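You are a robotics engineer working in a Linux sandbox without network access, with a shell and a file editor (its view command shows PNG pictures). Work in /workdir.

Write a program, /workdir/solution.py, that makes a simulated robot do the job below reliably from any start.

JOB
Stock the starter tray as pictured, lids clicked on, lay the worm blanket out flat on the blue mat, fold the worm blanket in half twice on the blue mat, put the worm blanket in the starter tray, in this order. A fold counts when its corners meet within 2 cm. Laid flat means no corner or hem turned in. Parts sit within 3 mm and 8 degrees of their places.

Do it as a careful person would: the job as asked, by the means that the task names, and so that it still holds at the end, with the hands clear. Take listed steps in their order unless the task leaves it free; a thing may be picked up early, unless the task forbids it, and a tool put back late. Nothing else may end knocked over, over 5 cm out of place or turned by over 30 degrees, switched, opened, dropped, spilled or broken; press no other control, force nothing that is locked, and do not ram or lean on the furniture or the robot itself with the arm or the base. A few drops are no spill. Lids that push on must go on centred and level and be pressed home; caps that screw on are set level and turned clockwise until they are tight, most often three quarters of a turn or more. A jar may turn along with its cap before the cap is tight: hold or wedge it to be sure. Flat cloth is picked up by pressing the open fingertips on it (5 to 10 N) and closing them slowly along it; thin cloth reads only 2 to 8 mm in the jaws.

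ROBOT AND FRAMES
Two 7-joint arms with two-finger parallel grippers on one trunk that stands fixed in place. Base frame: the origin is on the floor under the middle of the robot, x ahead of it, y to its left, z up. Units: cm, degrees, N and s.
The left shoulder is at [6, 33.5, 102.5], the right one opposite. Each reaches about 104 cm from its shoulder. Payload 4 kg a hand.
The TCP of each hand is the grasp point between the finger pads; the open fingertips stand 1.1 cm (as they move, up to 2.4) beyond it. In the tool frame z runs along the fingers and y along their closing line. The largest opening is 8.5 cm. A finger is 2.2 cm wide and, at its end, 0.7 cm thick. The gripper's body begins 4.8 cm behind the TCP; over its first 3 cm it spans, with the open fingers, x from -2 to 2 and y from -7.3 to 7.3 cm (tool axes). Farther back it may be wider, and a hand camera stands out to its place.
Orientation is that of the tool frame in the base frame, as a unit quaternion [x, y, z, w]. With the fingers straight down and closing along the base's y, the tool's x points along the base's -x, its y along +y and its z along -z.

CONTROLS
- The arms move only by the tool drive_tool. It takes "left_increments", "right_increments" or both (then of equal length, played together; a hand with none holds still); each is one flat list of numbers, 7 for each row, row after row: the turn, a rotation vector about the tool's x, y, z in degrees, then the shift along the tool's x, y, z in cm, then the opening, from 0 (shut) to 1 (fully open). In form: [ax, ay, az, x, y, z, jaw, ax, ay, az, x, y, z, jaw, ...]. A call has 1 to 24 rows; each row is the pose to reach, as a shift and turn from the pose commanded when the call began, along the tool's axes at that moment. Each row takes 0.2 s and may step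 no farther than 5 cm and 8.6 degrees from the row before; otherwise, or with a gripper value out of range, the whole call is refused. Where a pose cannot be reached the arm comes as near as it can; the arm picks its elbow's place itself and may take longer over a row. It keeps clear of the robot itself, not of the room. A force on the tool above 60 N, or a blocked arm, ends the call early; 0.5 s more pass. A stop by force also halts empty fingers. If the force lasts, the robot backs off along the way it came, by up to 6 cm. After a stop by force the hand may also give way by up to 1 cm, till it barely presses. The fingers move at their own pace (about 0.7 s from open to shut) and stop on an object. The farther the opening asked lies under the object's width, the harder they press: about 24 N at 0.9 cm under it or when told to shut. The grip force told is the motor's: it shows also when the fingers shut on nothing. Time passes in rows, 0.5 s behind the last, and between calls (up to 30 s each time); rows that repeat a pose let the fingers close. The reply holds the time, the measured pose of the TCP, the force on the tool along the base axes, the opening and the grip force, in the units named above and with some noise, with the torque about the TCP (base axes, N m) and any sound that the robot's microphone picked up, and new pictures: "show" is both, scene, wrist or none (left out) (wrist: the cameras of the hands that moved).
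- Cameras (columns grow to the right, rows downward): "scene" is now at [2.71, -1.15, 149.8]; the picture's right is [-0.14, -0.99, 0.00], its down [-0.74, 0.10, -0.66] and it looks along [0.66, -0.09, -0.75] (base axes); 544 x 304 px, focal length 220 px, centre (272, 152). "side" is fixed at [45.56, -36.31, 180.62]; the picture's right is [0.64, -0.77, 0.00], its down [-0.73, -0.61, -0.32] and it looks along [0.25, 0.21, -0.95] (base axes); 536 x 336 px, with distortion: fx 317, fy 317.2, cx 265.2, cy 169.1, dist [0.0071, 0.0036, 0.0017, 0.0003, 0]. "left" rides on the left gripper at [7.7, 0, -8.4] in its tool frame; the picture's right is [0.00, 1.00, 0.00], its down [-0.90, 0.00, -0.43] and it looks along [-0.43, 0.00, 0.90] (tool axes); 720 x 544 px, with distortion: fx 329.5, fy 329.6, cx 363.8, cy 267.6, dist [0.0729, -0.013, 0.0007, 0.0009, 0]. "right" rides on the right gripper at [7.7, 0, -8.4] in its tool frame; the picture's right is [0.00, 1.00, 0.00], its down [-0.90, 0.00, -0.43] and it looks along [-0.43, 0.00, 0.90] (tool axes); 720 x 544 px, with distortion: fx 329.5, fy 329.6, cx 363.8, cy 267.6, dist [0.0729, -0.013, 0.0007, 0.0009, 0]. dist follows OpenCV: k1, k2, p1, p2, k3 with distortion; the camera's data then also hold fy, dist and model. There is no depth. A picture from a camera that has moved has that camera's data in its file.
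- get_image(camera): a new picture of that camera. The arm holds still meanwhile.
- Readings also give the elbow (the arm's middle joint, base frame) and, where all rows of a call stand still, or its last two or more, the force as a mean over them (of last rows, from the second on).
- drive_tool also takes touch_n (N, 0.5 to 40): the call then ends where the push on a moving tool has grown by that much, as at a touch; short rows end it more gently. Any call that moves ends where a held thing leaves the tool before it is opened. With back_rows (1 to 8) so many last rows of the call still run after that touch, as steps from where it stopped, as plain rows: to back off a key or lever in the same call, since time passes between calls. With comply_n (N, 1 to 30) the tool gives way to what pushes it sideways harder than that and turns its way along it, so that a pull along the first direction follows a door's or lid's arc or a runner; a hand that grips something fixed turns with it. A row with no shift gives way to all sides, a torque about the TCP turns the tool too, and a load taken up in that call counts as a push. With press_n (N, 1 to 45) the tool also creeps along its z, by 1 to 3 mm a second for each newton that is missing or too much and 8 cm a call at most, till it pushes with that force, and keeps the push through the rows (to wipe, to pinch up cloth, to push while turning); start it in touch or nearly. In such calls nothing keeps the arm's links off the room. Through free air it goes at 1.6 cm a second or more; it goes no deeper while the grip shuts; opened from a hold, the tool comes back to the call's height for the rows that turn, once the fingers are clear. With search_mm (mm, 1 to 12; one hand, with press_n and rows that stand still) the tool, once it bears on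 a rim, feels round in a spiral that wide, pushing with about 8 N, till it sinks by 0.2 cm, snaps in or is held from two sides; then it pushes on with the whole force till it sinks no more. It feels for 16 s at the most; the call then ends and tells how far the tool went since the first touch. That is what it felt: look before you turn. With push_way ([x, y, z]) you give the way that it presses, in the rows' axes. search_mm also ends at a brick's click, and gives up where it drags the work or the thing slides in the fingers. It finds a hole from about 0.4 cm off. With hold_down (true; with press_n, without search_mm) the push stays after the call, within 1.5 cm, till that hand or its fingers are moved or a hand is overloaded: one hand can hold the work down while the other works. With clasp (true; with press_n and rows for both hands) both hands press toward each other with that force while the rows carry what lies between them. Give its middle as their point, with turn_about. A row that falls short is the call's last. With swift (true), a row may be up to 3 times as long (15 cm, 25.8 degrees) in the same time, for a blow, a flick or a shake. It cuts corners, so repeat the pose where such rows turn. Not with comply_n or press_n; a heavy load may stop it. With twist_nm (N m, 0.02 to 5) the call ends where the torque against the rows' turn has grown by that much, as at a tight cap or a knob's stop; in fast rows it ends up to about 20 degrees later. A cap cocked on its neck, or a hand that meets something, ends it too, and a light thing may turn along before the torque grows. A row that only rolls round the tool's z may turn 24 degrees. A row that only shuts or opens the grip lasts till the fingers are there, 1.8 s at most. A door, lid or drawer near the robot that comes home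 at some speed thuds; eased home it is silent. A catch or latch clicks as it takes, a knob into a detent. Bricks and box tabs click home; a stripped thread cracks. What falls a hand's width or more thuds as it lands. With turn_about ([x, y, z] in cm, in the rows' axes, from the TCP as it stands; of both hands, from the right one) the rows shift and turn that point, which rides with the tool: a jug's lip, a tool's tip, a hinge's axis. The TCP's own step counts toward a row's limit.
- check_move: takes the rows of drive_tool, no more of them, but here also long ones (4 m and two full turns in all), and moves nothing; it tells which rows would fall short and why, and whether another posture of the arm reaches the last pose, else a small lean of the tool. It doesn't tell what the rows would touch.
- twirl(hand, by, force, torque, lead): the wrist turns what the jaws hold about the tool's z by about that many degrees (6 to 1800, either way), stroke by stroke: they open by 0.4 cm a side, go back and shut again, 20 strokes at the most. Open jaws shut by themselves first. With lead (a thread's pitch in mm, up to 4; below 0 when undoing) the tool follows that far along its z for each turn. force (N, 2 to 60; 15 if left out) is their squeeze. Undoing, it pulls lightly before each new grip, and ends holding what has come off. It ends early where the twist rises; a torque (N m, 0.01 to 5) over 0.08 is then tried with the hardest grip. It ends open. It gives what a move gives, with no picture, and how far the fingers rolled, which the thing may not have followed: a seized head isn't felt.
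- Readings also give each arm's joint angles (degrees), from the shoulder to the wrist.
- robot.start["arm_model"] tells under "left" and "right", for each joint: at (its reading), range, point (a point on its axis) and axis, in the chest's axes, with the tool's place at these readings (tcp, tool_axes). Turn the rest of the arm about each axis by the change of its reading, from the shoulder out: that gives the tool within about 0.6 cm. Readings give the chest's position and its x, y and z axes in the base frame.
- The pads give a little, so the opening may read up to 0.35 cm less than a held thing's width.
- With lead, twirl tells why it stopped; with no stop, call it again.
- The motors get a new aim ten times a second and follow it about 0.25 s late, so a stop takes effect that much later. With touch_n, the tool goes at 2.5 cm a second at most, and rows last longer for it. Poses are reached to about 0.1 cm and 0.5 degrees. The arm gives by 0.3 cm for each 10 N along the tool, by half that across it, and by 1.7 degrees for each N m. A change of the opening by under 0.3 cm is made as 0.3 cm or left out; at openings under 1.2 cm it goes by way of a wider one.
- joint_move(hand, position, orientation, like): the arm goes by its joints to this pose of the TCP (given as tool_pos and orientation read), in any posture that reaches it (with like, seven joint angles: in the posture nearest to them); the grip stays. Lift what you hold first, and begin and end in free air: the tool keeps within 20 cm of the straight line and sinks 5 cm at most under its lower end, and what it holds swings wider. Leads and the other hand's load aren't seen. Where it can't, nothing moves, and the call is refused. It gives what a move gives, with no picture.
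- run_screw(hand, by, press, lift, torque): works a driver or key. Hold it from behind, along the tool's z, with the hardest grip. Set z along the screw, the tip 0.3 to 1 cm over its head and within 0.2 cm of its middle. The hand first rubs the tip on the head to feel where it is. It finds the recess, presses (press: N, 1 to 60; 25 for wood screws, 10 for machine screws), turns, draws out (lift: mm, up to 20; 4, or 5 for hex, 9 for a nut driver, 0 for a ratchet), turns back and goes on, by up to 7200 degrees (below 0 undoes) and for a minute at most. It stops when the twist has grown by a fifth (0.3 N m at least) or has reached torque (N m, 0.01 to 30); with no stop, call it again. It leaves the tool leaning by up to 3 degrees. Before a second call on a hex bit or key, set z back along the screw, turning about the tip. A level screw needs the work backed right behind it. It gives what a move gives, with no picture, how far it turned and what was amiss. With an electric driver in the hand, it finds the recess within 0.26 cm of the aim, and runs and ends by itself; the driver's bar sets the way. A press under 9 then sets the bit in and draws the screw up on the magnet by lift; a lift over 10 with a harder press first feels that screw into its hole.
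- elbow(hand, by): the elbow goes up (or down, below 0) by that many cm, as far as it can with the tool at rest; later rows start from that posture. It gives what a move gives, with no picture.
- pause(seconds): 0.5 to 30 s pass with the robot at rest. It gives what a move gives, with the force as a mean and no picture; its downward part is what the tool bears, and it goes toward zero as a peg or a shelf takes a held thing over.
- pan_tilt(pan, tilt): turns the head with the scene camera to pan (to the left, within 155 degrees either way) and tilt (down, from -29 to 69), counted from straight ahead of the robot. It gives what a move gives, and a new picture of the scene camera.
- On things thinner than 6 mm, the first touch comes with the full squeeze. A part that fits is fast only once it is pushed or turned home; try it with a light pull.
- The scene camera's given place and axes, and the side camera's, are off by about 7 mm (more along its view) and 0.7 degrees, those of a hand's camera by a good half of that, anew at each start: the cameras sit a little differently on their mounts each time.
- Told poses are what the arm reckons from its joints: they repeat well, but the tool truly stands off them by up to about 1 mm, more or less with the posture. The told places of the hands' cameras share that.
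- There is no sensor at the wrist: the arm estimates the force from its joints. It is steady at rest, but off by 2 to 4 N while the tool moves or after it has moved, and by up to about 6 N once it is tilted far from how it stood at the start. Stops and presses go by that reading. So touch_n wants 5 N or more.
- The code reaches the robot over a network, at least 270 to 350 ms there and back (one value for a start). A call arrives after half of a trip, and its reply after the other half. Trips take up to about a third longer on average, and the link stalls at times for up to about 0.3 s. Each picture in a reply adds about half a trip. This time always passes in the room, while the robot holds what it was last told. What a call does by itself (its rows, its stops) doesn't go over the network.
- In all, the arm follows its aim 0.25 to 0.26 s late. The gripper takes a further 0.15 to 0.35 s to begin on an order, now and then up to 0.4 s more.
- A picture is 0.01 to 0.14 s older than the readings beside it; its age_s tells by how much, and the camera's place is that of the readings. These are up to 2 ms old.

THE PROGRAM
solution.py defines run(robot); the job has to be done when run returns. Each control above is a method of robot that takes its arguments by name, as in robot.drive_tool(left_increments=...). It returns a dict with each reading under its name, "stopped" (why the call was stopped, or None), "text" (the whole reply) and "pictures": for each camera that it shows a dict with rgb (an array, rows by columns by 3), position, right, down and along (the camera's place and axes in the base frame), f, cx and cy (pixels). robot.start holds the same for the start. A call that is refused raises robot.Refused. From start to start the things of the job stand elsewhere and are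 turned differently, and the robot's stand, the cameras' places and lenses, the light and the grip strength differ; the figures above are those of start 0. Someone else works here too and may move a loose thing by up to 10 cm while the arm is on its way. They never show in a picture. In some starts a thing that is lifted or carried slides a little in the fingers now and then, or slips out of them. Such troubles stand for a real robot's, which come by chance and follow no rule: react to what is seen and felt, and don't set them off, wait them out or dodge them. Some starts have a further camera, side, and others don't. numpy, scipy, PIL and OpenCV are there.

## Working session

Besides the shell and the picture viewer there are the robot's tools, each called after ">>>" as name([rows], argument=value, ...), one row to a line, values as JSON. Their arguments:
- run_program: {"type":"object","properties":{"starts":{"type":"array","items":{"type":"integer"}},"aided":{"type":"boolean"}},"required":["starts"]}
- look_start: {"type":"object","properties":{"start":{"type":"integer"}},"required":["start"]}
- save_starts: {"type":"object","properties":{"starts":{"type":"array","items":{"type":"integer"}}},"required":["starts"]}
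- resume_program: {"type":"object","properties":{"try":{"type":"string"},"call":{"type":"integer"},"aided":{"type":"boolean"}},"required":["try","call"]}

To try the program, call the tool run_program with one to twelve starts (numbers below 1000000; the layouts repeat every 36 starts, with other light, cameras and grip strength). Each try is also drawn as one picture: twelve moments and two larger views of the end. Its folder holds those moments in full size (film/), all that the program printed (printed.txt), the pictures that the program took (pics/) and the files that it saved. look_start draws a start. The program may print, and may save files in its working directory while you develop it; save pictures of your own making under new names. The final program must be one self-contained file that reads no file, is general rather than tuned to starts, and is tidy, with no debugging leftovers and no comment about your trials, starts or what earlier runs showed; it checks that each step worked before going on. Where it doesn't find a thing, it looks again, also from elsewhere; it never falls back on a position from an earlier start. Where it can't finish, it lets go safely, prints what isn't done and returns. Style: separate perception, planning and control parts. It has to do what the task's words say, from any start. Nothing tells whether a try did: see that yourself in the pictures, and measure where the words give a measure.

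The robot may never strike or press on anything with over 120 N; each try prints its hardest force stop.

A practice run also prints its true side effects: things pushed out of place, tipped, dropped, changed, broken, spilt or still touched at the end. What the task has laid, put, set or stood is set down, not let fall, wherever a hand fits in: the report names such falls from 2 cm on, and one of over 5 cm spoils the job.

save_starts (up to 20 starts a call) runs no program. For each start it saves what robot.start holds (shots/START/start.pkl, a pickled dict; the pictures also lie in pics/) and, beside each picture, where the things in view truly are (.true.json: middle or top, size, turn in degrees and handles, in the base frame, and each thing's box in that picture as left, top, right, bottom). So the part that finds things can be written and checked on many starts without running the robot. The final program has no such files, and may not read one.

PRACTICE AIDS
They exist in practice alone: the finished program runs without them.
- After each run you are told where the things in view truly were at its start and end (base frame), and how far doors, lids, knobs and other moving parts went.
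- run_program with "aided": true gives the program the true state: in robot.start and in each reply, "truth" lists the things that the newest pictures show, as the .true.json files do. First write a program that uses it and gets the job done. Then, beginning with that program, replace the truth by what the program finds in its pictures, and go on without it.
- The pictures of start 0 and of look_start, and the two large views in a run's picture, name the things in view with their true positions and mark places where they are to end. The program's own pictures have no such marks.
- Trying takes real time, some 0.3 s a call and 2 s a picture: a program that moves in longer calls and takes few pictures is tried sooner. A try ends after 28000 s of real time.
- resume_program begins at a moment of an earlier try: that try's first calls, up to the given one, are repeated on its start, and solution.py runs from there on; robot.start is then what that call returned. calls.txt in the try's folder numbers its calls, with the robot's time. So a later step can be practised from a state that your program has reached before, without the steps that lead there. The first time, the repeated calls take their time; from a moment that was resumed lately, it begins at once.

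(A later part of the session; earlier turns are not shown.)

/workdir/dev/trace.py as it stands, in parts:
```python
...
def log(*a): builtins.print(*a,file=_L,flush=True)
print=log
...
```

```bash
cd /workdir; cat > tools/f1off.py <<'EOF'
import sys,re,glob,numpy as np,ast
np.set_printoptions(precision=1,suppress=True,linewidth=200,sign=' ',floatmode='fixed')
C=lambda l:np.array(ast.literal_eval(re.search(r'(\[\[.*?\]\])',l).group(1)))
V=lambda s:np.array([float(x) for x in s.split()])
R=[]
for r in sys.argv[1].split(','):
  for d in sorted(glob.glob(f'runs/{r}_start*')):
    L=open(d+'/log.txt').read().split('\n'); last=None; order=None; st=None
    for i,l in enumerate(L):
        if l.startswith('TRUE') and '[[' in l: last=C(l)
        if l.startswith('@ SEEN'): seen=l
        if l.startswith('@ FOLD_ACROSS'):
            c=last; m=c.mean(0); key={(1,1):0,(-1,1):1,(-1,-1):2,(1,-1):3}
            try: o={key[tuple(np.sign(p[:2]-m[:2]).astype(int))]:k for k,p in enumerate(c)}; order=[o[1],o[2],o[3],o[0]]
            except KeyError: st=None; continue
            base=c[order]; st='a'; sn=seen
        if st=='a' and 'touch_down' in l and 'press_n' in l and 'fold_across' in l:
            mm=re.search(r' l\[(.*?)\].* r\[(.*?)\]',l); pl,pr=V(mm.group(1)),V(mm.group(2)); st='b'
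            u=base[0]-base[1]; u/=np.linalg.norm(u); w=base[3]-base[2]; w/=np.linalg.norm(w)
            on=(pr-(base[0]+base[1])/2)@u; of=(pl-(base[3]+base[2])/2)@w
            lens=[np.linalg.norm((base[a]-base[b])[:2]) for a,b in((0,1),(3,2),(0,3),(1,2))]
            skew=np.linalg.norm(base[0]-base[2])-np.linalg.norm(base[1]-base[3])
        if st=='b' and l.startswith('@ held'): ws=re.findall(r'w(\S+)',l)
        if st=='b' and l.startswith('TRUE pinched'): g=(C(l)[order]-base)[:,1]
        if st=='b' and l.startswith('TRUE survey'):
            c=C(l)[order]; st=None
            if np.linalg.norm(c[0]-c[1])<8:
                R.append((on,of,np.r_[(c[0]-c[1])[:2],(c[3]-c[2])[:2]],g,np.array(lens),skew,ws,base[:,2]-74.3,d[5:].replace('start','')))
for r in sorted(R,key=lambda r:r[-1]): print('near %5.2f far %5.2f ->'%r[:2],r[2],'g',r[3],'len',r[4],'sk %4.1f'%r[5],*r[6],'z',r[7],r[8])
EOF
python tools/f1off.py 031,035,036
```

```text
near  0.57 far  0.55 -> [ 0.5  0.2 -0.1  0.2] g [-0.8  0.8  2.4 -1.0] len [ 36.1  37.5  27.2  27.7] sk -1.0 0.24 0.24 z [ 0.0  0.2  0.3  0.0] 031_48
near  0.24 far  0.74 -> [ 0.2  0.0 -0.6 -0.5] g [-1.2  1.4  1.8 -1.6] len [ 37.2  37.0  27.0  27.6] sk  0.4 0.29 0.29 z [ 0.0  0.0  0.5  0.0] 031_48
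near  0.34 far  0.41 -> [-0.3  0.3 -0.8  0.6] g [-1.0  1.9  1.6 -1.0] len [ 37.5  37.1  27.2  27.5] sk -0.4 0.19 0.19 z [ 0.0  0.0  0.3  0.0] 031_49
near -0.11 far  0.62 -> [ 0.2  0.8 -0.8 -1.1] g [-1.4  2.1  1.4 -1.6] len [ 37.4  36.3  26.3  26.8] sk  2.0 0.23 0.23 z [ 0.5  1.7  0.6  1.0] 031_50
near  0.97 far  0.20 -> [ 0.8 -0.8  0.0  0.2] g [-0.8  1.8  1.9 -1.2] len [ 36.5  37.3  27.0  27.7] sk -1.2 0.25 0.25 z [ 1.1  0.2  0.0  0.5] 031_53
near  1.86 far  0.47 -> [ 4.7 -3.2  0.5 -0.8] g [-2.5  1.8  1.7 -2.1] len [ 35.5  37.0  25.7  27.2] sk -2.3 0.24 0.2 z [ 1.8  0.2  0.2  0.0] 031_54
near  0.58 far  0.27 -> [ 0.3 -0.6 -0.9  0.1] g [-1.0  1.9  0.9 -1.7] len [ 36.8  36.6  26.5  27.7] sk -0.0 0.28 0.24 z [ 1.6  0.4  0.3  0.9] 031_55
near  0.73 far  0.02 -> [ 0.1 -0.5 -0.6  0.2] g [-0.9  1.6  1.6 -2.0] len [ 36.6  37.2  27.1  27.7] sk -0.1 0.24 0.24 z [ 1.6  0.1  0.5  0.8] 031_56
near  0.62 far -0.52 -> [ 1.9  0.5  3.6 -0.9] g [-0.8  1.9  0.0 -2.7] len [ 37.2  35.3  27.6  25.2] sk -2.6 0.27 0.24 z [ 0.0  0.5  0.0  0.0] 031_56
near  0.21 far  0.47 -> [-0.4  0.2 -0.7  0.7] g [-1.1  2.1  2.0 -0.1] len [ 37.0  36.1  27.4  26.9] sk  0.6 0.21 0.23 z [ 0.2  1.3  1.6  0.2] 031_57
near  0.34 far  0.51 -> [-0.2  0.1 -0.3  0.1] g [-0.8  1.9  2.1 -1.2] len [ 37.1  36.6  27.6  27.1] sk  0.5 0.21 0.21 z [ 0.2  0.9  1.3  0.9] 031_57
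near  0.51 far  0.49 -> [-0.3 -0.6 -0.8 -0.5] g [-2.4  1.8  2.1 -2.3] len [ 37.1  37.3  27.4  27.8] sk -0.4 0.24 0.24 z [ 0.8  0.0  0.3  0.7] 031_58
near  0.54 far -0.01 -> [-0.1  0.1  0.0  0.4] g [-0.5  2.3  1.2 -1.4] len [ 37.2  36.3  27.6  27.5] sk  0.0 0.19 0.19 z [ 0.0  0.0  0.5  0.1] 031_59
near  0.51 far  0.41 -> [-0.2  0.1  0.7  1.4] g [-0.2  2.0  1.6 -1.3] len [ 36.5  37.1  27.4  27.4] sk  0.1 0.19 0.19 z [ 0.0  0.5  0.6  0.0] 031_59
near  0.42 far  0.53 -> [ 0.0  0.8 -0.5  0.4] g [-0.9  2.5  1.7 -1.1] len [ 37.5  37.5  27.0  27.7] sk -0.2 0.21 0.23 z [ 0.0  0.1  0.3  0.6] 035_84
near  0.34 far  0.60 -> [-0.1  0.2 -1.4  0.4] g [-0.9  2.7  1.7 -1.7] len [ 37.6  37.4  26.8  27.7] sk  0.5 0.21 0.23 z [ 0.0  0.4  0.2  1.1] 035_84
near  0.25 far  0.38 -> [ 0.2  0.3 -0.2  0.3] g [-1.3  1.9  2.1 -1.0] len [ 37.3  37.5  27.4  27.7] sk -0.4 0.2 0.23 z [ 0.6  0.2  0.4  0.1] 035_85
near  0.32 far  0.37 -> [ 0.0 -0.1  0.0  0.3] g [-1.1  1.6  1.9 -1.1] len [ 36.9  37.5  27.5  27.4] sk -0.0 0.2 0.2 z [ 0.9  0.0  0.4  0.0] 035_86
near  0.65 far  0.56 -> [ 0.8  0.9  0.7 -0.7] g [-0.9  2.4  1.9 -2.0] len [ 37.5  37.1  27.3  27.4] sk -0.5 0.23 0.19 z [ 0.0  0.4  0.3  0.4] 035_87
near  0.45 far  0.88 -> [-0.2  0.1 -0.4  0.0] g [-1.4  1.7  1.8 -0.8] len [ 37.3  36.7  27.4  27.6] sk  0.3 0.19 0.19 z [ 0.0  0.5  0.3  0.1] 035_87
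near  0.60 far  0.41 -> [ 0.3  0.5  0.5  0.2] g [-1.1  2.1  1.8 -1.4] len [ 37.0  37.9  27.8  27.7] sk -0.0 0.2 0.23 z [ 0.0  0.0  0.0  0.3] 035_88
near  0.81 far  0.47 -> [ 0.5  0.2  0.1  0.1] g [-1.2  2.2  1.5 -2.0] len [ 37.3  37.6  27.3  27.6] sk  0.1 0.2 0.23 z [ 0.0  0.3  0.0  0.0] 035_88
near  0.58 far  0.39 -> [ 1.1  0.1  0.1  0.2] g [-1.3  1.6  1.9 -1.3] len [ 36.7  37.5  26.8  27.4] sk -0.7 0.24 0.24 z [ 1.6  0.7  0.3  0.5] 035_89
near  0.44 far -0.52 -> [-0.4  2.0  0.6  2.1] g [-1.5  1.6  1.7 -1.6] len [ 37.4  36.2  27.6  26.4] sk -1.7 0.23 0.23 z [ 0.8  0.0  0.0  0.3] 035_90
near  0.44 far  0.40 -> [ 0.0  0.4 -0.1  0.5] g [-0.8  2.3  1.9 -1.1] len [ 37.5  37.7  27.7  27.7] sk  0.0 0.2 0.23 z [ 0.0  0.3  0.0  0.2] 035_91
near  0.38 far  0.11 -> [ 0.3 -0.3 -0.4 -0.2] g [-0.8  2.6  1.4 -2.0] len [ 36.6  37.2  27.2  27.4] sk  0.4 0.2 0.23 z [ 1.2  0.9  0.3  1.1] 035_92
near  0.34 far  0.52 -> [ 0.0  0.1 -0.7  0.1] g [-1.3  1.9  1.8 -1.0] len [ 37.5  37.1  27.4  27.6] sk  0.2 0.2 0.2 z [ 0.8  0.3  0.4  0.2] 035_92
near  0.48 far -0.15 -> [ 0.2  0.1  0.1  0.0] g [-1.1  2.0  1.5 -1.4] len [ 37.5  36.5  27.7  27.0] sk -0.7 0.26 0.26 z [ 0.7  0.5  1.9  0.0] 035_93
near  0.67 far  0.22 -> [ 0.2  0.2 -0.9  1.0] g [-0.7  2.1  1.5 -1.6] len [ 36.9  37.2  27.0  27.7] sk -0.1 0.26 0.26 z [ 0.0  0.1  0.4  1.0] 035_93
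near  0.36 far  0.23 -> [ 0.0 -0.1 -0.1  0.1] g [-1.1  1.9  2.0 -2.3] len [ 37.5  37.6  27.9  27.4] sk -0.2 0.24 0.24 z [ 0.4  0.0  0.0  0.0] 035_94
near  0.49 far  0.49 -> [ 2.5  0.1  1.9 -3.0] g [-1.1  1.7  1.7 -2.7] len [ 37.5  37.3  27.3  27.7] sk  0.2 0.24 0.2 z [ 0.4  0.0  0.4  1.3] 035_94
near  0.82 far  0.80 -> [ 0.0  0.0 -0.9  0.1] g [-0.8  1.9  2.2 -0.9] len [ 36.6  37.2  26.9  27.5] sk  0.2 0.2 0.2 z [ 1.0  0.0  0.4  1.2] 035_95
near  0.49 far  0.36 -> [ 0.3 -0.6 -0.8  0.5] g [-1.3  1.7  1.9 -0.9] len [ 37.1  37.2  27.0  27.3] sk -0.4 0.21 0.21 z [ 1.0  0.9  0.4  0.0] 036_73
near  0.21 far  0.63 -> [ 1.1 -0.2  0.2 -0.5] g [-1.2  2.3  2.3 -1.9] len [ 36.1  37.1  26.6  26.3] sk  0.8 0.23 0.3 z [ 1.6  2.1  0.0  0.7] 036_74
near  0.25 far  0.31 -> [ 1.1  0.2  1.8  0.2] g [-1.1  1.6  0.8 -2.2] len [ 37.5  36.6  27.5  27.4] sk -0.4 1.03 0.24 z [ 0.0  0.1  0.1  0.0] 036_75
near  0.50 far  0.43 -> [ 0.7  0.2  0.4 -0.7] g [-0.9  2.0  1.7 -2.5] len [ 37.2  37.6  27.7  27.6] sk  0.4 0.25 0.25 z [ 0.0  0.7  0.0  0.0] 036_76
near  0.58 far  0.58 -> [ 1.4  0.0  1.3 -1.0] g [-0.8  2.1  1.7 -2.0] len [ 37.4  37.5  27.6  27.3] sk -0.8 0.94 0.25 z [ 0.0  0.5  0.1  0.0] 036_76
near -0.06 far  0.35 -> [-1.3  1.3 -0.2  0.9] g [-1.3  1.7  2.0 -1.1] len [ 36.6  37.6  27.4  26.8] sk  0.4 0.22 0.25 z [ 0.5  1.9  0.5  0.3] 036_77
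near  0.42 far  0.99 -> [ 0.6 -0.1 -1.7  0.2] g [-0.9  2.2  2.1 -0.9] len [ 36.7  37.1  26.6  26.9] sk  1.5 0.22 0.22 z [ 1.0  1.4  0.3  1.4] 036_77
near  0.72 far  0.65 -> [ 2.3  0.3  1.8 -2.5] g [-1.0  2.2  1.7 -2.3] len [ 37.4  37.1  27.3  27.7] sk -0.1 0.2 0.2 z [ 0.9  0.0  0.2  0.8] 036_78
near  1.12 far  0.35 -> [-1.1 -2.6 -2.2  0.7] g [-1.8  2.1  1.8 -1.2] len [ 36.6  37.6  26.4  27.7] sk -1.6 0.24 0.21 z [ 1.9  0.3  0.3  0.1] 036_79
near  0.66 far  0.18 -> [-0.4 -1.4  0.1 -0.2] g [-2.0  2.2  1.9 -2.7] len [ 37.7  37.4  27.7  27.6] sk  0.0 0.21 0.24 z [ 0.0  0.0  0.1  0.2] 036_79
near  0.61 far  0.19 -> [-2.4 -1.2 -2.0  0.5] g [-2.1  1.9  1.9 -1.1] len [ 37.4  37.7  27.3  27.8] sk -0.7 0.2 0.2 z [ 1.2  0.2  0.4  0.3] 036_80
near  0.50 far  0.36 -> [ 0.8  0.2  0.0  0.4] g [-1.3  2.0  2.0 -1.0] len [ 36.8  37.6  27.0  27.0] sk -0.8 0.2 0.2 z [ 1.2  0.9  0.6  0.0] 036_80
near  0.44 far  0.29 -> [ 0.5  0.1  0.6 -0.4] g [-0.6  1.4  1.7 -2.0] len [ 36.3  37.4  27.7  27.2] sk  0.2 0.79 0.2 z [ 0.0  0.7  0.9  0.0] 036_81
near  0.96 far  0.22 -> [ 0.7  0.2  0.2  0.1] g [-1.4  2.1  1.7 -1.4] len [ 37.3  37.1  27.5  27.5] sk -0.8 0.2 0.2 z [ 0.0  0.3  1.2  0.0] 036_81
near  0.56 far  0.39 -> [ 0.0  0.2  0.2  0.4] g [-1.4  1.8  1.7 -1.7] len [ 37.1  37.8  27.8  27.6] sk  0.6 0.2 0.2 z [ 0.3  0.5  0.3  0.3] 036_82
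near  0.54 far  0.51 -> [-0.8 -1.1 -0.7  0.4] g [-2.1  1.8  1.7 -1.6] len [ 37.4  37.4  27.7  27.4] sk -0.4 0.2 0.28 z [ 0.0  0.3  0.3  0.3] 036_82
near  0.52 far  0.84 -> [ 0.0  0.1 -0.5 -0.1] g [-1.0  1.8  1.8 -1.5] len [ 37.5  37.1  27.2  27.4] sk  0.4 0.21 0.21 z [ 0.5  0.5  0.9  0.5] 036_83
near  0.29 far  0.40 -> [ 0.2  0.2 -0.4  0.0] g [-1.3  1.2  2.1 -1.3] len [ 37.2  37.2  27.0  27.7] sk -0.7 0.21 0.21 z [ 0.7  0.0  0.4  0.8] 036_83
```

```bash
cd /workdir; grep -h "trouble: stopped" runs/036_*/log.txt | cut -c1-200 | head -12; for s in 73 77 79 80 81 82; do grep -B1 "trouble: stopped" runs/036_start$s/log.txt | grep -v "^trouble\|^--" | cut -c1-230; done; echo; sed -n 1,60p src/45_plan_cloth.py
```

```text
trouble: stopped in row 2 (left hand): the held thing left the tool
trouble: stopped in row 6 (left hand): the held thing left the tool
trouble: stopped in row 3 (left hand): the held thing left the tool
trouble: stopped in row 4 (left hand): the held thing left the tool
trouble: stopped in row 3 (left hand): the held thing left the tool
trouble: stopped in row 1 (right hand): the held thing left the tool
trouble: stopped in row 8 (left hand): the held thing left the tool
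trouble: stopped in row 4 (left hand): the held thing left the tool
trouble: stopped in row 6 (left hand): the held thing left the tool
trouble: stopped in row 2 (left hand): the held thing left the tool
trouble: stopped in row 6 (left hand): the held thing left the tool
318 t688/1597 close_on:1910<take<spread {'press_n': 9} l[57.02 23.84 76.73] F[0 0 1] w3.2 g0 r[55.94 -9.53 76.74] F[ 1 -2  4] w3.2 g1 STOP stopped in row 2 (left hand): the held thing left the tool  
390 t880/2548 close_on:1910<take<spread {'press_n': 9} l[57.08 30.38 76.73] F[ 0 -1  0] w2.63 g0 r[73.07  0.98 76.92] F[ 0 -2  2] w2.52 g0 STOP stopped in row 3 (left hand): the held thing left the tool   | B [[73.3, 13.5, 74.3], 
617 t1444/4478 close_on:1910<take<spread {'press_n': 9} l[56.08 26.08 76.76] F[-1 -1  1] w1.94 g0 r[74.45  0.1  76.94] F[0 0 2] w2.12 g0 STOP stopped in row 4 (left hand): the held thing left the tool   | B [[70.3, 15.4, 74.3], [5
223 t463/1053 close_on:1910<take<spread {'press_n': 9} l[55.01 24.75 76.78] F[-1 -1  1] w2.62 g0 r[75.09 -0.7  76.76] F[-1  0  0] w2.76 g1 STOP stopped in row 3 (left hand): the held thing left the tool   | B [[75.1, 13.7, 74.3], 
245 t483/1144 close_on:1910<take<spread {'press_n': 9} l[81.65 25.29 76.75] F[-2  3  2] w3.64 g0 r[80.79 -9.28 76.72] F[-1  1 -1] w3.92 g0 STOP stopped in row 1 (right hand): the held thing left the tool   | B [[62.0, 21.5, 74.6],
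304 t630/1430 close_on:1910<take<fold_across {'press_n': 9} l[80.79  9.79 77.03] F[-1  1  0] w0.2 g36 r[56.44  9.97 77.06] F[-1  0 -1] w0.16 g36 STOP stopped in row 8 (left hand): the held thing left the tool   | B [[55.1, 26.0, 7
335 t761/1721 close_on:1911<take<spread  l[57.45 27.55 77.23] F[-1  1 -1] w0.0 g35 r[58.02 -7.66 77.04] F[ 0  2 -1] w0.12 g44 STOP stopped in row 4 (left hand): the held thing left the tool   | B [[82.4, 30.1, 74.3], [84.0, -7.6, 
350 t799/1811 close_on:1910<take<spread {'press_n': 9} l[56.72 26.56 76.92] F[-2  0  2] w1.08 g0 r[58.79 -6.6  76.95] F[-1  1  0] w1.08 g0 STOP stopped in row 6 (left hand): the held thing left the tool   | B [[81.5, 30.2, 74.3], 
254 t533/1361 close_on:1910<take<spread {'press_n': 9} l[81.71 23.27 76.74] F[ 0 -1  4] w3.28 g0 r[76.66 -7.08 76.77] F[1 0 1] w3.25 g0 STOP stopped in row 2 (left hand): the held thing left the tool   | B [[82.8, 24.4, 74.8], [75
600 t1435/4454 close_on:1910<take<spread {'press_n': 9} l[60.17 28.39 76.83] F[1 0 2] w1.04 g0 r[75.23  0.29 76.85] F[-1 -1  2] w1.04 g0 STOP stopped in row 6 (left hand): the held thing left the tool   | B [[60.9, 26.1, 77.4], [7

# ======================================================================== planning: the blanket

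TOE = np.array([-1.1, 0, TIP])      # the edge of the leaning fingertips that touches first, in tool axes
LEAN = 20                           # of the fingers, wherever the reach allows it
FLAT_AHEAD = -2.2                   # of the flat blanket's middle from the mat's
PRESS = 9                           # of the fingertips on the blanket
CAUGHT = 0.08                       # jaws that read more than this hold something
SAFE = 0.135                        # with less than this in them, it may slip out
FIRM = (0.18, np.inf)               # what they read with a whole ridge of the blanket in them


def toe_axes(hand, toe, yaw, pitch, roll=0, level=True):
    """The tool axes nearest to yaw, pitch and roll that keep the toe in easy reach, and how far off they are.

    Roll points the fingers away from the robot. A level hand turns rather than rolls, so that both
    fingertips meet the mat; any other rolls rather than turns, so that what it holds is not twisted.
    """
    outward = wrap(radial(hand, toe) - yaw)
    give, tips = grid(np.arange(70), np.arange(66 - pitch)).reshape(-1, 2).T
    turns, rolls = max(abs(outward) - 100, 0) + give * level, give * (not level)
    angles = np.stack([yaw + np.sign(outward) * turns, np.sign(outward) * (roll + rolls), -pitch - tips], axis=-1)
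    axes = Rotation.from_euler("ZXY", angles, degrees=True).as_matrix() * [1, -1, -1]
    beyond = dist(toe - axes @ (TOE + WRIST_BACK * UP), SHOULDER[hand]) - EASY_REACH
    strain = np.sqrt(turns ** 2 + rolls ** 2 + 1.5 * tips ** 2) + 50 * np.maximum(beyond, 0)
    return axes[strain.argmin()], strain.min()


def toe_pose(hand, toe, yaw, pitch=LEAN, jaw=None, roll=0, level=True):
    """A hand that leans the other way is raised, so that the fingertips' front edge is at the toe's height."""
    axes = toe_axes(hand, toe, yaw, pitch, roll, level)[0]
    return toe - axes @ [TOE[0], 0, tip_length(jaw or 0)] + max(2 * TOE[0] * axes[2, 0], 0) * UP, axes, jaw


@dataclass
class Pinch:
    """The open fingertips are pressed on the blanket and closed, so that it rises between them."""
    hand: str
    kind: str               # what lies at place: "tip", "edge", "corner" or "middle" of the blanket
    place: np.ndarray
    inward: np.ndarray
    depth: float            # of the toe, from place along inward
    yaw: float
    pitch: float
    opening: float
    shift: float = -0.15    # of the hand along inward while the fingers close
    roll: float = 0.0
    aside: float = 0.0      # of the toe, to the left of inward
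    force: float = PRESS
    catch: tuple = (SAFE, np.inf)       # the thinnest and the thickest that will do

    @property
    def toe(self):
        return self.place + self.depth * self.inward + self.aside * square(self.inward)

    def pose(self, z):
        return toe_pose(self.hand, xyz(self.toe, z), self.yaw, self.pitch, self.opening, self.roll)


@dataclass
class Site:
```

```bash
cd /workdir; python - <<'EOF'
import re,glob
for d in sorted(glob.glob('runs/035_*')+glob.glob('runs/036_*')):
    L=open(d+'/log.txt').read().split('\n'); out=[]
    for i,l in enumerate(L):
        if l.startswith('trouble: the fingers did not catch'):
            j=max(k for k in range(i) if ' close_on:' in L[k] and 'press_n' not in L[k])
            who=re.search(r'close_on:\d+<(\S+)',L[j]).group(1).split('<')[-1]
            ws=re.findall(r' ([lr])\[.*?\] F\[.*?\] w(\S+)',L[j])
            out.append(who[:8]+':'+'/'.join(a+b for a,b in ws))
    print(d[5:].replace('start',''),' '.join(out))
EOF
sed -n 60,125p src/45_plan_cloth.py
```

```text
035_84 
035_85 pack:l0.56/r0.2 pack:l0.32/r0.23
035_86 
035_87 fold_aga:r0.15
035_88 
035_89 
035_90 pack:l0.39/r0.23 pack:l0.44/r0.21 open_up:r0.87 open_up:r0.32 open_up:r0.39 open_up:r0.37
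035_91 
035_92 open_up:l0.33
035_93 spread:l0.35/r0.0 spread:l0.77/r0.0
035_94 open_up:r0.52
035_95 spread:l0.0/r0.15 pack:l0.24/r0.29 open_up:l0.68 open_up:l0.4
036_72 
036_73 spread:l0.13/r0.16 spread:l0.13/r0.08 spread:l0.13/r0.13 forced:l0.21/r0.44 neat_pac:l0.21/r0.52 pack:l0.16/r0.31 open_up:r0.36
036_74 open_up:r0.49 open_up:r0.46 open_up:r0.53 open_up:r0.49
036_75 open_up:l0.36 open_up:r0.36
036_76 spread:l0.0/r0.11
036_77 spread:l0.11/r0.22
036_78 fold_acr:l0.16/r0.2 spread:l0.0/r0.16 spread:l0.04/r0.2 open_up:r0.36
036_79 fold_acr:l0.24/r0.17
036_80 fold_acr:l0.2/r0.16 fold_acr:l0.2/r0.16 open_up:r0.32
036_81 spread:l0.12/r0.32
036_82 spread:l0.12/r0.48 fold_acr:l0.2/r0.16 spread:l0.24/r0.08
036_83 spread:l0.08/r0.23 spread:l0.08/r0.16 spread:l0.08/r0.16
class Site:
    """Where the fingers may go down."""
    mat: Mat
    obstacles: list
    misses: list            # places where a pinch has failed

    def cost(self, pinch):
        """How awkward a pinch is; infinite where it would come near other things."""
        ahead, left = self.mat.local(pinch.toe)
        if abs(ahead + 1.2) > self.mat.half[0] or left > self.mat.half[1] + 0.5:
            return np.inf
        if clearance(*pinch.pose(self.mat.z), self.obstacles) < 0.2:
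            return np.inf
        strain = toe_axes(pinch.hand, xyz(pinch.toe, self.mat.z), pinch.yaw, pinch.pitch)[1]
        return (strain / 25) ** 2 + 8 * sum(dist(pinch.place, place) < 2.5 for place in self.misses)

    def best(self, options):
        """Of (pinch, cost of its own) options the best pinch, or None, and its whole cost."""
        costs = [self.cost(pinch) + cost for pinch, cost in options]
        return (options[np.argmin(costs)][0], min(costs)) if np.isfinite(costs).any() else (None, np.inf)


def corner_pinches(hand, corner, clean=False):
    """The two ways to take a corner: facing into it, and out of it.

    At a clean corner the fingers stand beside the edges and push them up. Elsewhere they stand on the
    blanket, which takes only the top layer.
    """
    yaw, where = heading(corner.inward), (hand, "tip", corner.place, corner.inward)
    if clean:
        return [Pinch(*where, -0.2, yaw, -15, 4.4), Pinch(*where, 1.9, yaw + 180, LEAN, 4.4)]
    return [Pinch(*where, 2.8, yaw, LEAN, 4.6), Pinch(*where, 3.2, yaw + 180, LEAN, 4.6)]


def middle_pinches(hand, outline, site, cost):
    """Options for taking the top layer alone, with the cost of each place. Each miss brings another force."""
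    misses = len(site.misses)
    force, catch = (4.5, 2.5, 6.5)[misses % 3], (SAFE, 0.32 + 0.15 * max(misses - 3, 0))
    return [(Pinch(hand, "middle", place, way(yaw), 0, yaw, LEAN, 3.2, force=force, catch=catch), cost(place))
            for place in outline.inside() for yaw in [radial(hand, place)]]


def plan_first_pinch(outline, site, by_end):
    """An end of a heap is most likely a corner. Layers that cling together part best from inside."""
    ends = [(pinch, 3 * rank + (hand != HANDS[rank])) for rank, end in enumerate(outline.ends())
            for hand in HANDS for pinch in corner_pinches(hand, end)]
    middles = middle_pinches("right", outline, site,
                             lambda place: 2 * abs(outline.depth(place) - 4.5) + (7 if by_end else -30))
    return site.best(ends + middles)[0]


def plan_unfolding_pinch(hand, sheet, site):
    """The folded blanket has a corner of its own on top at the far left."""
    inside = sheet.corners[0].place + 6 * sheet.corners[0].inward
    return site.best(middle_pinches(hand, sheet.outline, site, lambda place: dist(place, inside)
                                    + 5 * max(3.2 - sheet.outline.depth(place), 0)))[0]


def plan_tail_pinch(hand, tail, site):
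    return site.best([(pinch, 0) for pinch in corner_pinches(hand, tail)])[0]


def plan_hems(hems, outline, site, last_body):
    """Ways to take these hems, the most promising first, each as (pinches, body).

    body is 1 if the blanket lies on the robot's side of the hem, else -1. A hem that hung free when
```

```bash
cd /workdir; sed -n 1,97p src/20_parts.py; grep -n "def sweep_part" -B2 -A32 src/25_fallen.py; cat /tmp/ed.py
```

```text
# ======================================================================== perception: round parts

ANGLES = np.linspace(0, 2 * np.pi, 48, endpoint=False)
CIRCLE = np.stack([np.cos(ANGLES), np.sin(ANGLES), 0 * ANGLES], axis=-1)
TANGENT = np.cross(UP, CIRCLE)


@dataclass(frozen=True)
class Shape:
    """A round thing. Radii and heights count from the middle of its foot."""
    name: str
    radius: float
    height: float
    faces: tuple    # (r0, z0, r1, z1, paint) going up the outside; paint None is the thing's own colour
    rims: tuple     # (r, z) of edges that show from above, unless a higher one hides them
    bands: tuple    # (r, z) of edges that show on the side facing the camera


RING = Shape("ring", 2.26, 1.35, ((2.2, 1.35, 1.94, 1.35, None),), ((2.26, 1.35), (1.88, 1.35)), ())
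JAR = Shape("jar", 1.8, 5.5,
            ((1.8, 0.3, 1.8, 1.4, "white"), (1.8, 1.85, 1.8, 3.5, None), (1.8, 3.9, 1.8, 4.5, "white"),
             (1.55, 4.7, 1.55, 5.4, "white"), (1.4, 5.5, 0.3, 5.5, "white")),
            ((1.42, 5.47), (1.78, 4.52)), ((1.8, 1.68), (1.8, 3.68)))
BOTTLE = Shape("bottle", 1.8, 8.5,
               ((1.8, 1.9, 1.8, 3.6, None), (1.8, 4.1, 1.8, 5.9, "brown"), (1.7, 6.2, 1.0, 7.2, "brown")),
               ((0.75, 8.5), (1.8, 6.0)), ((1.81, 1.75), (1.81, 3.85)))
LID = Shape("lid", 1.95, 1.4, ((1.95, 0.3, 1.95, 1.3, None), (1.8, 1.35, 0.3, 1.35, None)),
            ((1.92, 1.33),), ((1.95, 0.05),))
CAP = Shape("cap", 1.25, 1.6, ((1.25, 0.3, 1.25, 1.5, None), (1.1, 1.55, 0.2, 1.55, None)),
            ((1.22, 1.52),), ((1.25, 0.05),))

# Each ring takes the container of its own colour, and that takes its matching lid.
KIT = {"green": (JAR, LID), "blue": (JAR, LID), "red": (JAR, LID), "yellow": (BOTTLE, CAP)}
LID_DEPTH = 0.9         # by which a lid that is home overlaps its container
TRAY_FLOOR = 0.35       # above the table
TRAY_WALL = 3.0
RING_PITCH = 5.1


def outline(view, shape, feet, axes=np.eye(3), every=1):
    """Edge points of a shape standing at each of feet, their picture normals, and which of them show."""
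    feet = np.asarray(feet, float)[..., None, :]
    spokes, tangents = CIRCLE[::every] @ axes.T, TANGENT[::every] @ axes.T
    points, normals, shown = [], [], []
    for r, z in shape.rims + shape.bands:
        p = feet + r * spokes + z * axes[:, 2]
        step = view.project(p + 0.05 * tangents) - view.project(p)
        sight = unit(view.place - p)
        clear = ((sight * spokes).sum(axis=-1) > 0.12) | ((r, z) in shape.rims)
        for wide, high in shape.rims:
            if high > z:
                passing = p + sight * ((high - z) / (sight @ axes[:, 2]))[..., None]
                clear &= dist(passing, feet + high * axes[:, 2]) > wide + 0.08
        points.append(p)
        normals.append(unit(step[..., ::-1] * [1, -1]))
        shown.append(clear)
    return np.concatenate(points, -2), np.concatenate(normals, -2), np.concatenate(shown, -1)


def edge_score(view, shape, feet, axes=np.eye(3), every=1):
    """How well the picture's edges follow the shape's, from 0 to 1."""
    points, normals, shown = outline(view, shape, feet, axes, every)
    contrast = view.contrast(view.project(points), normals)
    return (contrast / (contrast + 0.06) * shown).sum(axis=-1) / shown.sum(axis=-1)


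def paint_score(view, shape, colour, feet, axes=np.eye(3)):
    """How well the picture's colours agree with the shape's, from 0 to 1."""
    feet = np.asarray(feet, float)[..., None, :]
    spokes = CIRCLE[::3] @ axes.T
    sums = {}
    for r0, z0, r1, z1, paint in shape.faces:
        normal = unit((z1 - z0) * spokes + (r0 - r1) * axes[:, 2])
        for t in (0.15, 0.85):
            p = feet + (r0 + t * (r1 - r0)) * spokes + (z0 + t * (z1 - z0)) * axes[:, 2]
            weight = np.maximum((unit(view.place - p) * normal).sum(axis=-1), 0)
            like = view.sample(view.paint(paint or colour), view.project(p))
            hit, total = sums.get(paint, (0, 0))
            sums[paint] = hit + (like * weight).sum(axis=-1), total + weight.sum(axis=-1)
    return np.prod([hit / (total + 0.3) for hit, total in sums.values()], axis=0)


def match(view, shape, colour, feet, axes=np.eye(3)):
    return paint_score(view, shape, colour, feet, axes) * edge_score(view, shape, feet, axes, every=2)


def box(centre, reach, step):
    """Grid points round centre; reach gives the half extent along each axis."""
    spans = [np.arange(-r, r + 1e-6, step) for r in reach]
    return np.asarray(centre, float) + np.array(list(product(*spans)))


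def best_of(score, places):
    values = score(places)
    return places[values.argmax()], values.max()


74-
75-
76:def sweep_part(view, shape, colour, floor, region):
77-    """Best match anywhere in region for a shape that stands or lies, or None."""
78-    z = float(floor(view.place[:2]))
79-    foot, score = sweep(view, shape, colour, z, region)
80-    parts = [Part(shape, foot + shape.height / 2 * UP, UP, score + 0.1)] if score else []
81-    parts += [sweep_lying([view], shape, colour, floor, region)] if score < 0.7 else []
82-    return max(filter(None, parts), key=lambda part: part.score, default=None)
83-
84-
85-def ribbing(view, jar):
86-    """How uneven the shade is toward the top of a lying jar; its neck is ribbed and its foot is plain."""
87-    facing = unit(np.cross(jar.top, np.cross(view.place - jar.middle, jar.top)))
88-    spokes = np.array([turn(jar.top, angle) @ facing for angle in range(-30, 31, 10)])
89-    lines = jar.middle + 1.7 * spokes[:, None] + np.arange(1.4, 2.3, 0.05)[:, None] * jar.top
90-    return view.sample(view.grey, view.project(lines)).mean(axis=0).std()
91-
92-
93-def shows_inside(view, shape, foot):
94-    """Whether a lid or cap lies open side up: then it is darker inside its rim than on it."""
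95-    rim, inside = (view.sample(view.grey, view.project(foot + (shape.radius - inset) * CIRCLE + shape.rims[0][1] * UP))
96-                   for inset in (0.2, 0.55))
97-    return np.mean(rim - inside) > 0.2
98-
99-
100-def study_part(views, colour, part, floor):
101-    """How the part really lies, from close views of it; None if they don't show it."""
102-    shape, region = part.shape, np.repeat(part.middle[:2], 2) + [-3, 3, -3, 3]
103-    lying = sweep_lying(views, shape, colour, floor, region)
104-    feet = [sweep(view, shape, colour, float(floor(part.middle[:2])), region)[0] for view in views]
105-    feet = np.array([pin_down(views[0], shape, foot, 0.3)[0] for foot in feet if foot is not None])
106-    if len(feet):
107-        foot, score = best_of(lambda p: np.mean([match(view, shape, colour, p) for view in views], axis=0), feet)
108-        if score > max(0.25, lying.score - 0.05 if lying else 0):
def sub(f,a,b,n=1):
    f='/workdir/'+f; s=open(f).read(); assert s.count(a)>=1,(f,a); open(f,'w').write(s.replace(a,b,n))
def between(f,a,b,new):
    f='/workdir/'+f; s=open(f).read(); i=s.index(a); j=s.index(b,i) if b else len(s); open(f,'w').write(s[:i]+new+s[j:])
C='src/30_cloth.py';P='src/45_plan_cloth.py';B='src/70_blanket.py';K='src/50_control.py';S='src/60_stock.py'
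```

```bash
cd /workdir; cat src/30_cloth.py
```

```text
# ======================================================================== perception: mat and blanket

CELL = 0.1                  # of the charts, which show the table from straight above
MAT_THICK = 0.2
LONG, SHORT = 37.2, 27.2    # the blanket's hems
FLAT, HALVED, QUARTERED = (SHORT, LONG), (27.3, 18.5), (13.9, 18.5)     # its depth and width, step by step


@dataclass
class Mat:
    centre: np.ndarray
    half: np.ndarray        # half its depth and half its width
    angle: float
    z: float

    @property
    def axes(self):
        return np.array([way(self.angle), square(way(self.angle))])

    def at(self, ahead, left):
        return self.centre + np.array([ahead, left]) @ self.axes

    def local(self, p):
        """How far ahead of the middle and to the left of it p lies."""
        return (p[..., :2] - self.centre) @ self.axes.T

    def margin(self, p):
        """How far inside the mat's border p lies."""
        return (self.half - np.abs(self.local(p))).min(axis=-1)

    def border(self):
        """Points along the straight parts of the border, and the outward ways there."""
        runs = np.linspace(-0.88, 0.88, 30)
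        sides = [(s, t, s, 0) for s in (1, -1) for t in runs] + [(t, s, 0, s) for s in (1, -1) for t in runs]
        sides = np.array(sides)
        return xyz(self.centre + (sides[:, :2] * self.half) @ self.axes, self.z), xyz(sides[:, 2:] @ self.axes, 0)


def chart_places(low, high):
    return grid(np.arange(low[0], high[0], CELL), np.arange(low[1], high[1], CELL))


def patches(mask, places, thinnest=3):
    """Outlines of the patches of a chart, the largest first; thinnest is in cells."""
    mask = cv2.morphologyEx(mask.astype(np.uint8), cv2.MORPH_OPEN, np.ones((thinnest, thinnest)))
    contours = sorted(cv2.findContours(mask, cv2.RETR_EXTERNAL, cv2.CHAIN_APPROX_NONE)[0], key=cv2.contourArea)
    return [places[c[:, 0, 1], c[:, 0, 0]] for c in reversed(contours)]


def area(polygon):
    """Positive for a polygon that runs counterclockwise."""
    return cross2(polygon, np.roll(polygon, -1, axis=0)).sum() / 2


def find_mat(view, z, region):
    places = chart_places(region[::2], region[1::2])
    blue = view.sample(view.paint("blue"), view.project(xyz(places, z))) > 0.5
    large = [patch for patch in patches(blue, places) if abs(area(patch)) > 60]
    if not large:
        return None
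    centre, size, angle = cv2.minAreaRect(np.concatenate(large).astype(np.float32))
    if min(size) < SHORT or max(size) < LONG:
        return None
    size = size if abs(wrap(angle, 180)) <= 45 else size[::-1]
    return Mat(np.array(centre), np.array(size) / 2, wrap(angle, 90), z)


def seat_on_mat(mat, seated, unseated):
    """From the mat's border as a seated camera and another one see it: the exact mat, and the other's seat."""
    def unpack(x):
        for view in unseated:
            view.remount(x[:6])
        return Mat(x[6:8], x[8:10], x[10], mat.z)

    def marks_of(view, points, outward, span):
        uv = view.project(points)
        normals = unit(view.project(points + 0.1 * outward) - uv)
        pixels, strength = view.edges(uv, normals, span)
        inside, outside = (pixels + s * 3 * normals for s in (-1, 1))
        good = ((strength > 0.04) & (view.sample(view.paint("blue"), inside) > 0.5)
                & (view.sample(view.paint("white"), outside) > 0.5) & (view.sample(view.hsv[..., 2], outside) > 0.45))
        return view, good, pixels[good], normals[good]

    def residuals(x):
        points = unpack(x).border()[0]
        return np.concatenate([((view.project(points[good]) - pixels) * normals).sum(axis=-1)
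                               for view, good, pixels, normals in marks] + [2 * x[:6]])

    x = np.r_[np.zeros(6), mat.centre, mat.half, mat.angle]
    for span in (12, 4):
        marks = [marks_of(view, *unpack(x).border(), span) for view in seated + unseated]
        fit = least_squares(residuals, x, loss="soft_l1", f_scale=0.5)
        x = fit.x
    if min(good.sum() for _, good, _, _ in marks) < 25 or np.median(np.abs(fit.fun)) > 0.6:
        return None
    return unpack(x), x[:6]


def warmth(view, places, z):
    """How much redder than blue the picture is at these places; greenish things count as cold."""
    red, green, blue = np.moveaxis(view.sample(view.rgb, view.project(xyz(places, z))) + 0.01, -1, 0)
    return cv2.GaussianBlur(np.log(red / blue), (0, 0), 0.8) * (red > 0.98 * green)


class BlanketFinder:
    """Finds the blanket by its warm colour. The tray is of a like colour and is looked into apart."""

    def __init__(self, mat, rings):
        self.mat = mat
        self.rings = rings

    def chart(self, view, places):
        """At which of the places the blanket lies; the blue mat allows a lower threshold."""
        z = self.mat.z + 0.3
        foot = tray_corners(self.rings)
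        rim = xyz(foot, z + TRAY_WALL) - view.place
        hidden = ConvexHull(np.concatenate([foot, (view.place + rim * (z - view.place[2]) / rim[:, 2:])[:, :2]]))
        clear = (places @ hidden.equations[:, :2].T + hidden.equations[:, 2] > 0.5).any(axis=-1)
        return clear & (warmth(view, places, z) > np.where(self.mat.margin(places) > 0.3, 0.14, 0.3))

    def outline(self, view):
        """The outline on and about the mat, or None."""
        mat = self.mat
        places = chart_places(mat.centre - mat.half - (3, 12), mat.centre + mat.half + (3, 8))
        found = patches(self.chart(view, places), places)
        return Outline(found[0], view, mat.z + 0.3) if found and abs(area(found[0])) > 40 else None

    def packet(self, view):
        """The outline in the tray's big bay, or None."""
        middle, along, inward = tray_frame(self.rings)
        places = middle + chart_places((-9.8, 4.0), (9.8, 28.8)) @ [along, inward]
        warm = np.clip(200 * warmth(view, places, self.mat.z + 0.8), 0, 255).astype(np.uint8)
        mask = cv2.threshold(warm, 0, 1, cv2.THRESH_OTSU)[1] > 0
        found = patches(binary_fill_holes(mask), places, 15)
        distinct = found and not mask.all() and np.median(warm[mask]) - np.median(warm[~mask]) > 45
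        return Outline(found[0], view, self.mat.z + 0.8) if distinct and abs(area(found[0])) > 60 else None

    def edge(self, view, place, inward):
        """Where the edge near place really is, looking along inward; None if there is none."""
        depths = np.arange(2.5, -2.5, -0.02)
        lines = place + grid(depths, np.linspace(-1, 1, 21)) @ [inward, square(inward)]
        end = int(np.median(self.chart(view, lines).argmin(axis=0)))
        return place + depths[end] * inward if end else None

    def tip(self, view, place, inward):
        """The outermost point near place, or else the edge there; None if there is neither."""
        places = chart_places(place - 4, place + 4)
        for ring in patches(self.chart(view, places), places)[:1]:
            out = (place - ring) @ inward - 0.25 * np.abs(cross2(ring - place, inward))
            tip = ring[out > out.max() - 0.2].mean(axis=0) - 0.1 * inward
            if dist(tip, place) < 2.2:
                return tip
        return self.edge(view, place, inward)

    def corner(self, view, place, inward, sideways):
        """Where the two edges near place really meet, looking along inward and sideways; None if they don't."""
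        first, second = self.edge(view, place + 2.2 * sideways, inward), self.edge(view, place + 2 * inward, sideways)
        if first is None or second is None:
            return None
        return place + (first - place) @ inward * inward + (second - place) @ sideways * sideways

    def breadth(self, view, place, inward):
        """From end to end along the edge at place, a little inside it."""
        runs = np.arange(5, 17, CELL)
        lines = [place + grid(np.arange(2.5, 4, CELL), side * runs) @ [inward, square(inward)] for side in (1, -1)]
        return sum(runs[np.argmin(self.chart(view, line).mean(axis=0) > 0.5)] for line in lines)


@dataclass
class Corner:
    place: np.ndarray
    inward: np.ndarray      # halfway between its two edges
    flaw: float             # 0 for a sharp right angle with straight edges
    index: int              # along the outline


class Outline:
    """The blanket from above, as a view shows it at height z: points running counterclockwise, one CELL apart."""

    def __init__(self, contour, view, z):
        self.view, self.z = view, z
        ring = cv2.approxPolyDP(contour.astype(np.float32), 0.9 * CELL, True)[:, 0].astype(float)
        ring = ring if area(ring) > 0 else ring[::-1]
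        ring = np.concatenate([ring, ring[:1]])
        run = np.r_[0, np.cumsum(dist(ring[1:], ring[:-1]))]
        steps = np.arange(0, run[-1], CELL)
        self.points = np.stack([np.interp(steps, run, ring[:, k]) for k in (0, 1)], axis=-1)
        self.centre = self.points.mean(axis=0)
        self.cover = area(self.points) / (LONG * SHORT)
        self._origin = self.points.min(axis=0) - 1
        cells = np.round((self.points - self._origin) / CELL).astype(np.int32)
        filled = cv2.fillPoly(np.zeros(cells.max(axis=0) + 10, np.uint8), [cells[:, ::-1].copy()], 1)
        self._depths = CELL * (distance_transform_edt(filled) - distance_transform_edt(1 - filled) - 0.5)

    def stretch(self, start, stop):
        """The points from one index to another, counterclockwise."""
        count = len(self.points)
        return self.points[np.arange(start, start + (stop - start) % count + 1) % count]

    def corner(self, index):
        place = self.points[index]
        edges, feet, wobble = [], [], 0
        for part in (self.stretch(index + 8, index + 55), self.stretch(index - 55, index - 8)):
            foot = part.mean(axis=0)
            edge = np.linalg.svd(part - foot, full_matrices=False)[2][0]
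            edges.append(edge * np.sign(edge @ (foot - place)))
            feet.append(foot)
            wobble = max(wobble, np.abs(cross2(part - foot, edge)).max())
        inward = unit(square(edges[0]) - square(edges[1]) + edges[0] + edges[1])
        blunt = max(cross2(edges[0], place - feet[0]), 0) + max(cross2(place - feet[1], edges[1]), 0)
        angle = (heading(edges[1]) - heading(edges[0])) % 360
        return Corner(place, inward, abs(angle - 90) / 15 + wobble / 0.25 + blunt / 0.3, index)

    def corners(self):
        """All that sticks out at less than 130 degrees, in order along the outline."""
        back, on = (np.roll(self.points, k, axis=0) - self.points for k in (25, -25))
        angles = np.degrees(np.arctan2(cross2(on, back), (on * back).sum(axis=-1))) % 360
        kept = []
        for index in np.argsort(angles):
            if angles[index] < 130 and all(dist(self.points[index], self.points[k]) > 3 for k in kept):
                kept.append(index)
        return [self.corner(index) for index in sorted(kept)]

    def outermost(self, angle):
        return self.corner((self.points @ way(angle)).argmax())

    def ends(self):
        """The two points that lie farthest apart, the left one first."""
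        hull = ConvexHull(self.points).vertices
        pair = max(combinations(hull, 2), key=lambda pair: dist(*self.points[list(pair)]))
        ends = [replace(self.corner(index), inward=unit(self.centre - self.points[index])) for index in pair]
        return sorted(ends, key=lambda end: -end.place[1])

    def depth(self, places):
        """How far inside the outline the places lie."""
        cells = ((places - self._origin) / CELL).reshape(-1, 2)
        return map_coordinates(self._depths, cells.T, order=1, mode="nearest").reshape(np.shape(places)[:-1])

    def inside(self):
        """Places well inside the outline."""
        places = chart_places(self.points.min(axis=0), self.points.max(axis=0))[::15, ::15].reshape(-1, 2)
        return places[self.depth(places) > 1.5]

    def shade(self, places):
        return self.view.sample(self.view.grey, self.view.project(xyz(places, self.z)))

    def shade_lines(self, band, border):
        """For each line along a band of places: how much darker it is than either neighbour, on the blanket."""
        shade, inside = self.shade(band), self.depth(band[:, 3:-3]) > border
        return np.array([((beside - shade[:, 3:-3]) * inside).mean(axis=0) for beside in (shade[:, :-6], shade[:, 6:])])

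    def shadowed(self, place):
        """Whether something that is turned over casts a shadow on the blanket near place."""
        places = chart_places(place - 1.8, place + 1.8)
        shade = self.shade(places)[self.depth(places) > 0.2]
        return np.percentile(shade, 1) < np.median(shade) - 0.2

    def setback(self, corner, along, inward):
        """How far inside a corner the upper layer's hem passes, by the shadow that it casts along a side."""
        depths = np.arange(-1, 4.5, 0.08)
        band = grid(np.arange(1, 9, CELL), depths)
        bands = [corner + band @ [along + slope * inward, inward] for slope in np.arange(-0.16, 0.17, 0.02)]
        inner = np.array([self.shade_lines(band, 0.6).mean(axis=0) for band in bands])
        outer = np.array([self.shade_lines(band, 0.22).min(axis=0) for band in bands])
        darkness, grain = np.maximum(inner, outer).max(axis=0), np.median(np.abs(inner[:, len(depths) // 2:]))
        return max(depths[3 + darkness.argmax()] + 0.25, 0) if darkness.max() > 0.008 + 3 * grain else 0.0

    def seam(self, peak, toward):
        """How sharp a line runs over the blanket, some way from a corner and about toward another."""
        band = grid(np.arange(9, 18, CELL), np.arange(-2.2, 2.2, 0.08))
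        return max(np.abs(self.shade_lines(peak + band @ [along, square(along)], 0.65).mean(axis=0)).max()
                   for along in way(heading(toward - peak) + np.arange(-20, 20.1, 1.0)).T)

    def long_chords(self):
        return [(a, b) for a, b in permutations(self.corners(), 2) if LONG - 8 < dist(a.place, b.place) < LONG + 2]

    def outer_hems(self):
        """Long hems along the outline, as (corner, corner, doubt)."""
        return [(a, b, self.bulge(a, b)) for a, b in self.long_chords() if self.bulge(a, b) < 4.5]

    def has_whole_hem(self):
        return any(dist(a.place, b.place) + bulge > LONG - 1.9 and max(a.flaw, b.flaw) < 5
                   for a, b, bulge in self.outer_hems())

    def upper_hems(self):
        """Of the blanket doubled along its diagonal: long hems that run over it, in the same form."""
        seams = [(a, b, self.seam(a.place, b.place)) for a, b in self.long_chords() if a.place[0] > b.place[0] + 7]
        return [(a, b, 0.3 / seam) for a, b, seam in seams if seam > 0.012]

    def bulge(self, a, b):
        """How far the outline strays from the straight line between two corners."""
        return np.abs(cross2(self.stretch(a.index, b.index) - a.place, unit(b.place - a.place))).max()


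def stray(off):
    """The cost of points that lie by off outside a line; dents count little."""
    return np.where(off > 0, np.minimum(off, 1.5), np.minimum(-off, 0.35)).sum(axis=-1)


def straight_part(points, facing):
    """The line along which most of a side runs, as (outward way, its reach that way)."""
    ways = way(facing + np.arange(-15, 15.1, 0.25)).T
    reaches = ways @ points[::3].T
    lines = np.percentile(reaches, np.arange(35, 100, 5), axis=1)
    cost = stray(reaches - lines[..., None])
    best = np.unravel_index(cost.argmin(), cost.shape)
    return ways[best[1]], lines[best]


def meeting_points(lines):
    return np.array([np.linalg.solve(*map(np.array, zip(lines[k - 1], lines[k]))) for k in range(4)])


class Sheet:
    """An outline taken as a rectangle that lies about square to the robot.

    Corners count counterclockwise from the far left one, and so do the sides that begin at them.
    """

    def __init__(self, outline):
        self.outline = outline
        self.angle = wrap(cv2.minAreaRect(outline.points.astype(np.float32))[2], 90)
        self.corners = [replace(outline.outermost(angle), inward=-way(angle))
                        for angle in self.angle + np.arange(45, 360, 90)]
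        self.places = np.array([corner.place for corner in self.corners])
        self.sides = [outline.stretch(self.corners[k].index, self.corners[(k + 1) % 4].index) for k in range(4)]
        self.lines = [straight_part(side, self.angle + 90 * k + 90) for k, side in enumerate(self.sides)]
        self.outward = np.array([outward for outward, _ in self.lines])
        self.frame = meeting_points(self.lines)
        self.left, self.near, self.right, self.far = (self.frame + np.roll(self.frame, -1, axis=0)) / 2

    def lengths(self):
        return dist(self.frame, np.roll(self.frame, -1, axis=0))

    def unevenness(self, k):
        """How the shade varies inward from a side; a plain hem is even, a rolled one is not."""
        side = self.sides[k][len(self.sides[k]) // 8:][:len(self.sides[k]) * 3 // 4 + 1]
        return self.outline.shade(side[:, None] - np.arange(0.4, 4, CELL)[:, None] * self.outward[k]).mean(axis=0).std()

    def whole_lines(self):
        """The sides of the whole flat blanket, set where they share most with the plain hems."""
        trust = 1 / (0.005 + np.array([self.unevenness(k) for k in range(4)]))

        def pair(k, outward):
            span = FLAT[1 - k]
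            reaches = self.outline.centre @ outward + span / 2 + np.arange(-6, 6, CELL)[:, None]
            cost = np.average([stray(self.sides[k][::3] @ outward - reaches),
                               stray(reaches - span - self.sides[k + 2][::3] @ outward)], 0, trust[k::2])
            reach = reaches[cost.argmin(), 0]
            return cost.min(), (outward, reach), (-outward, span - reach)

        fits = [[pair(k, way(angle + 90 * k + 90)) for k in (0, 1)] for angle in self.angle + np.arange(-12, 12.1, 0.5)]
        across, ahead = min(fits, key=lambda fit: fit[0][0] + fit[1][0])
        return [across[1], ahead[1], across[2], ahead[2]]

    def notch(self, lines):
        """Where the outline falls short of these sides the most: (place on it, way from the sides to there)."""
        points, notches = self.outline.points, []
        for corner, side, (outward, reach) in zip(meeting_points(lines), self.sides, lines):
            place = points[dist(points, corner).argmin()]
            notches.append((place, (place - corner) * (self.outline.depth(corner) < 0)))
            depths = np.maximum(reach - side @ outward, 1e-3)
            middle = int(np.average(np.arange(len(side)), weights=depths ** 4))
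            notches.append((side[middle], -1.25 * depths[middle] * outward))
        return max(notches, key=lambda notch: np.linalg.norm(notch[1]))

    def slack(self, size):
        """By how much the frame differs from a rectangle of that depth and width."""
        return max(*np.abs(self.lengths() - np.tile(size, 2)), np.ptp(dist(self.frame[:2], self.frame[2:])) / 2)

    def splay(self):
        """Of the blanket folded twice: about how far its corners are apart.

        Layers that stick out add to its size, and a top layer that falls short shows its hems.
        """
        excess = np.maximum(self.lengths()[::3] - (13.2, 18.4), 0) * (2, 1.5)
        short = [self.outline.setback(self.frame[0], *ways) for ways in permutations(-self.outward[::3])]
        return max(np.hypot(*excess), 1.1 * np.hypot(*short))

    def misfit(self, size):
        """By how much the outline differs from a rectangle of that depth and width."""
        return max(self.slack(size), *(np.abs((side - corner) @ outward).max()
                                       for side, corner, outward in zip(self.sides, self.frame, self.outward)))
```

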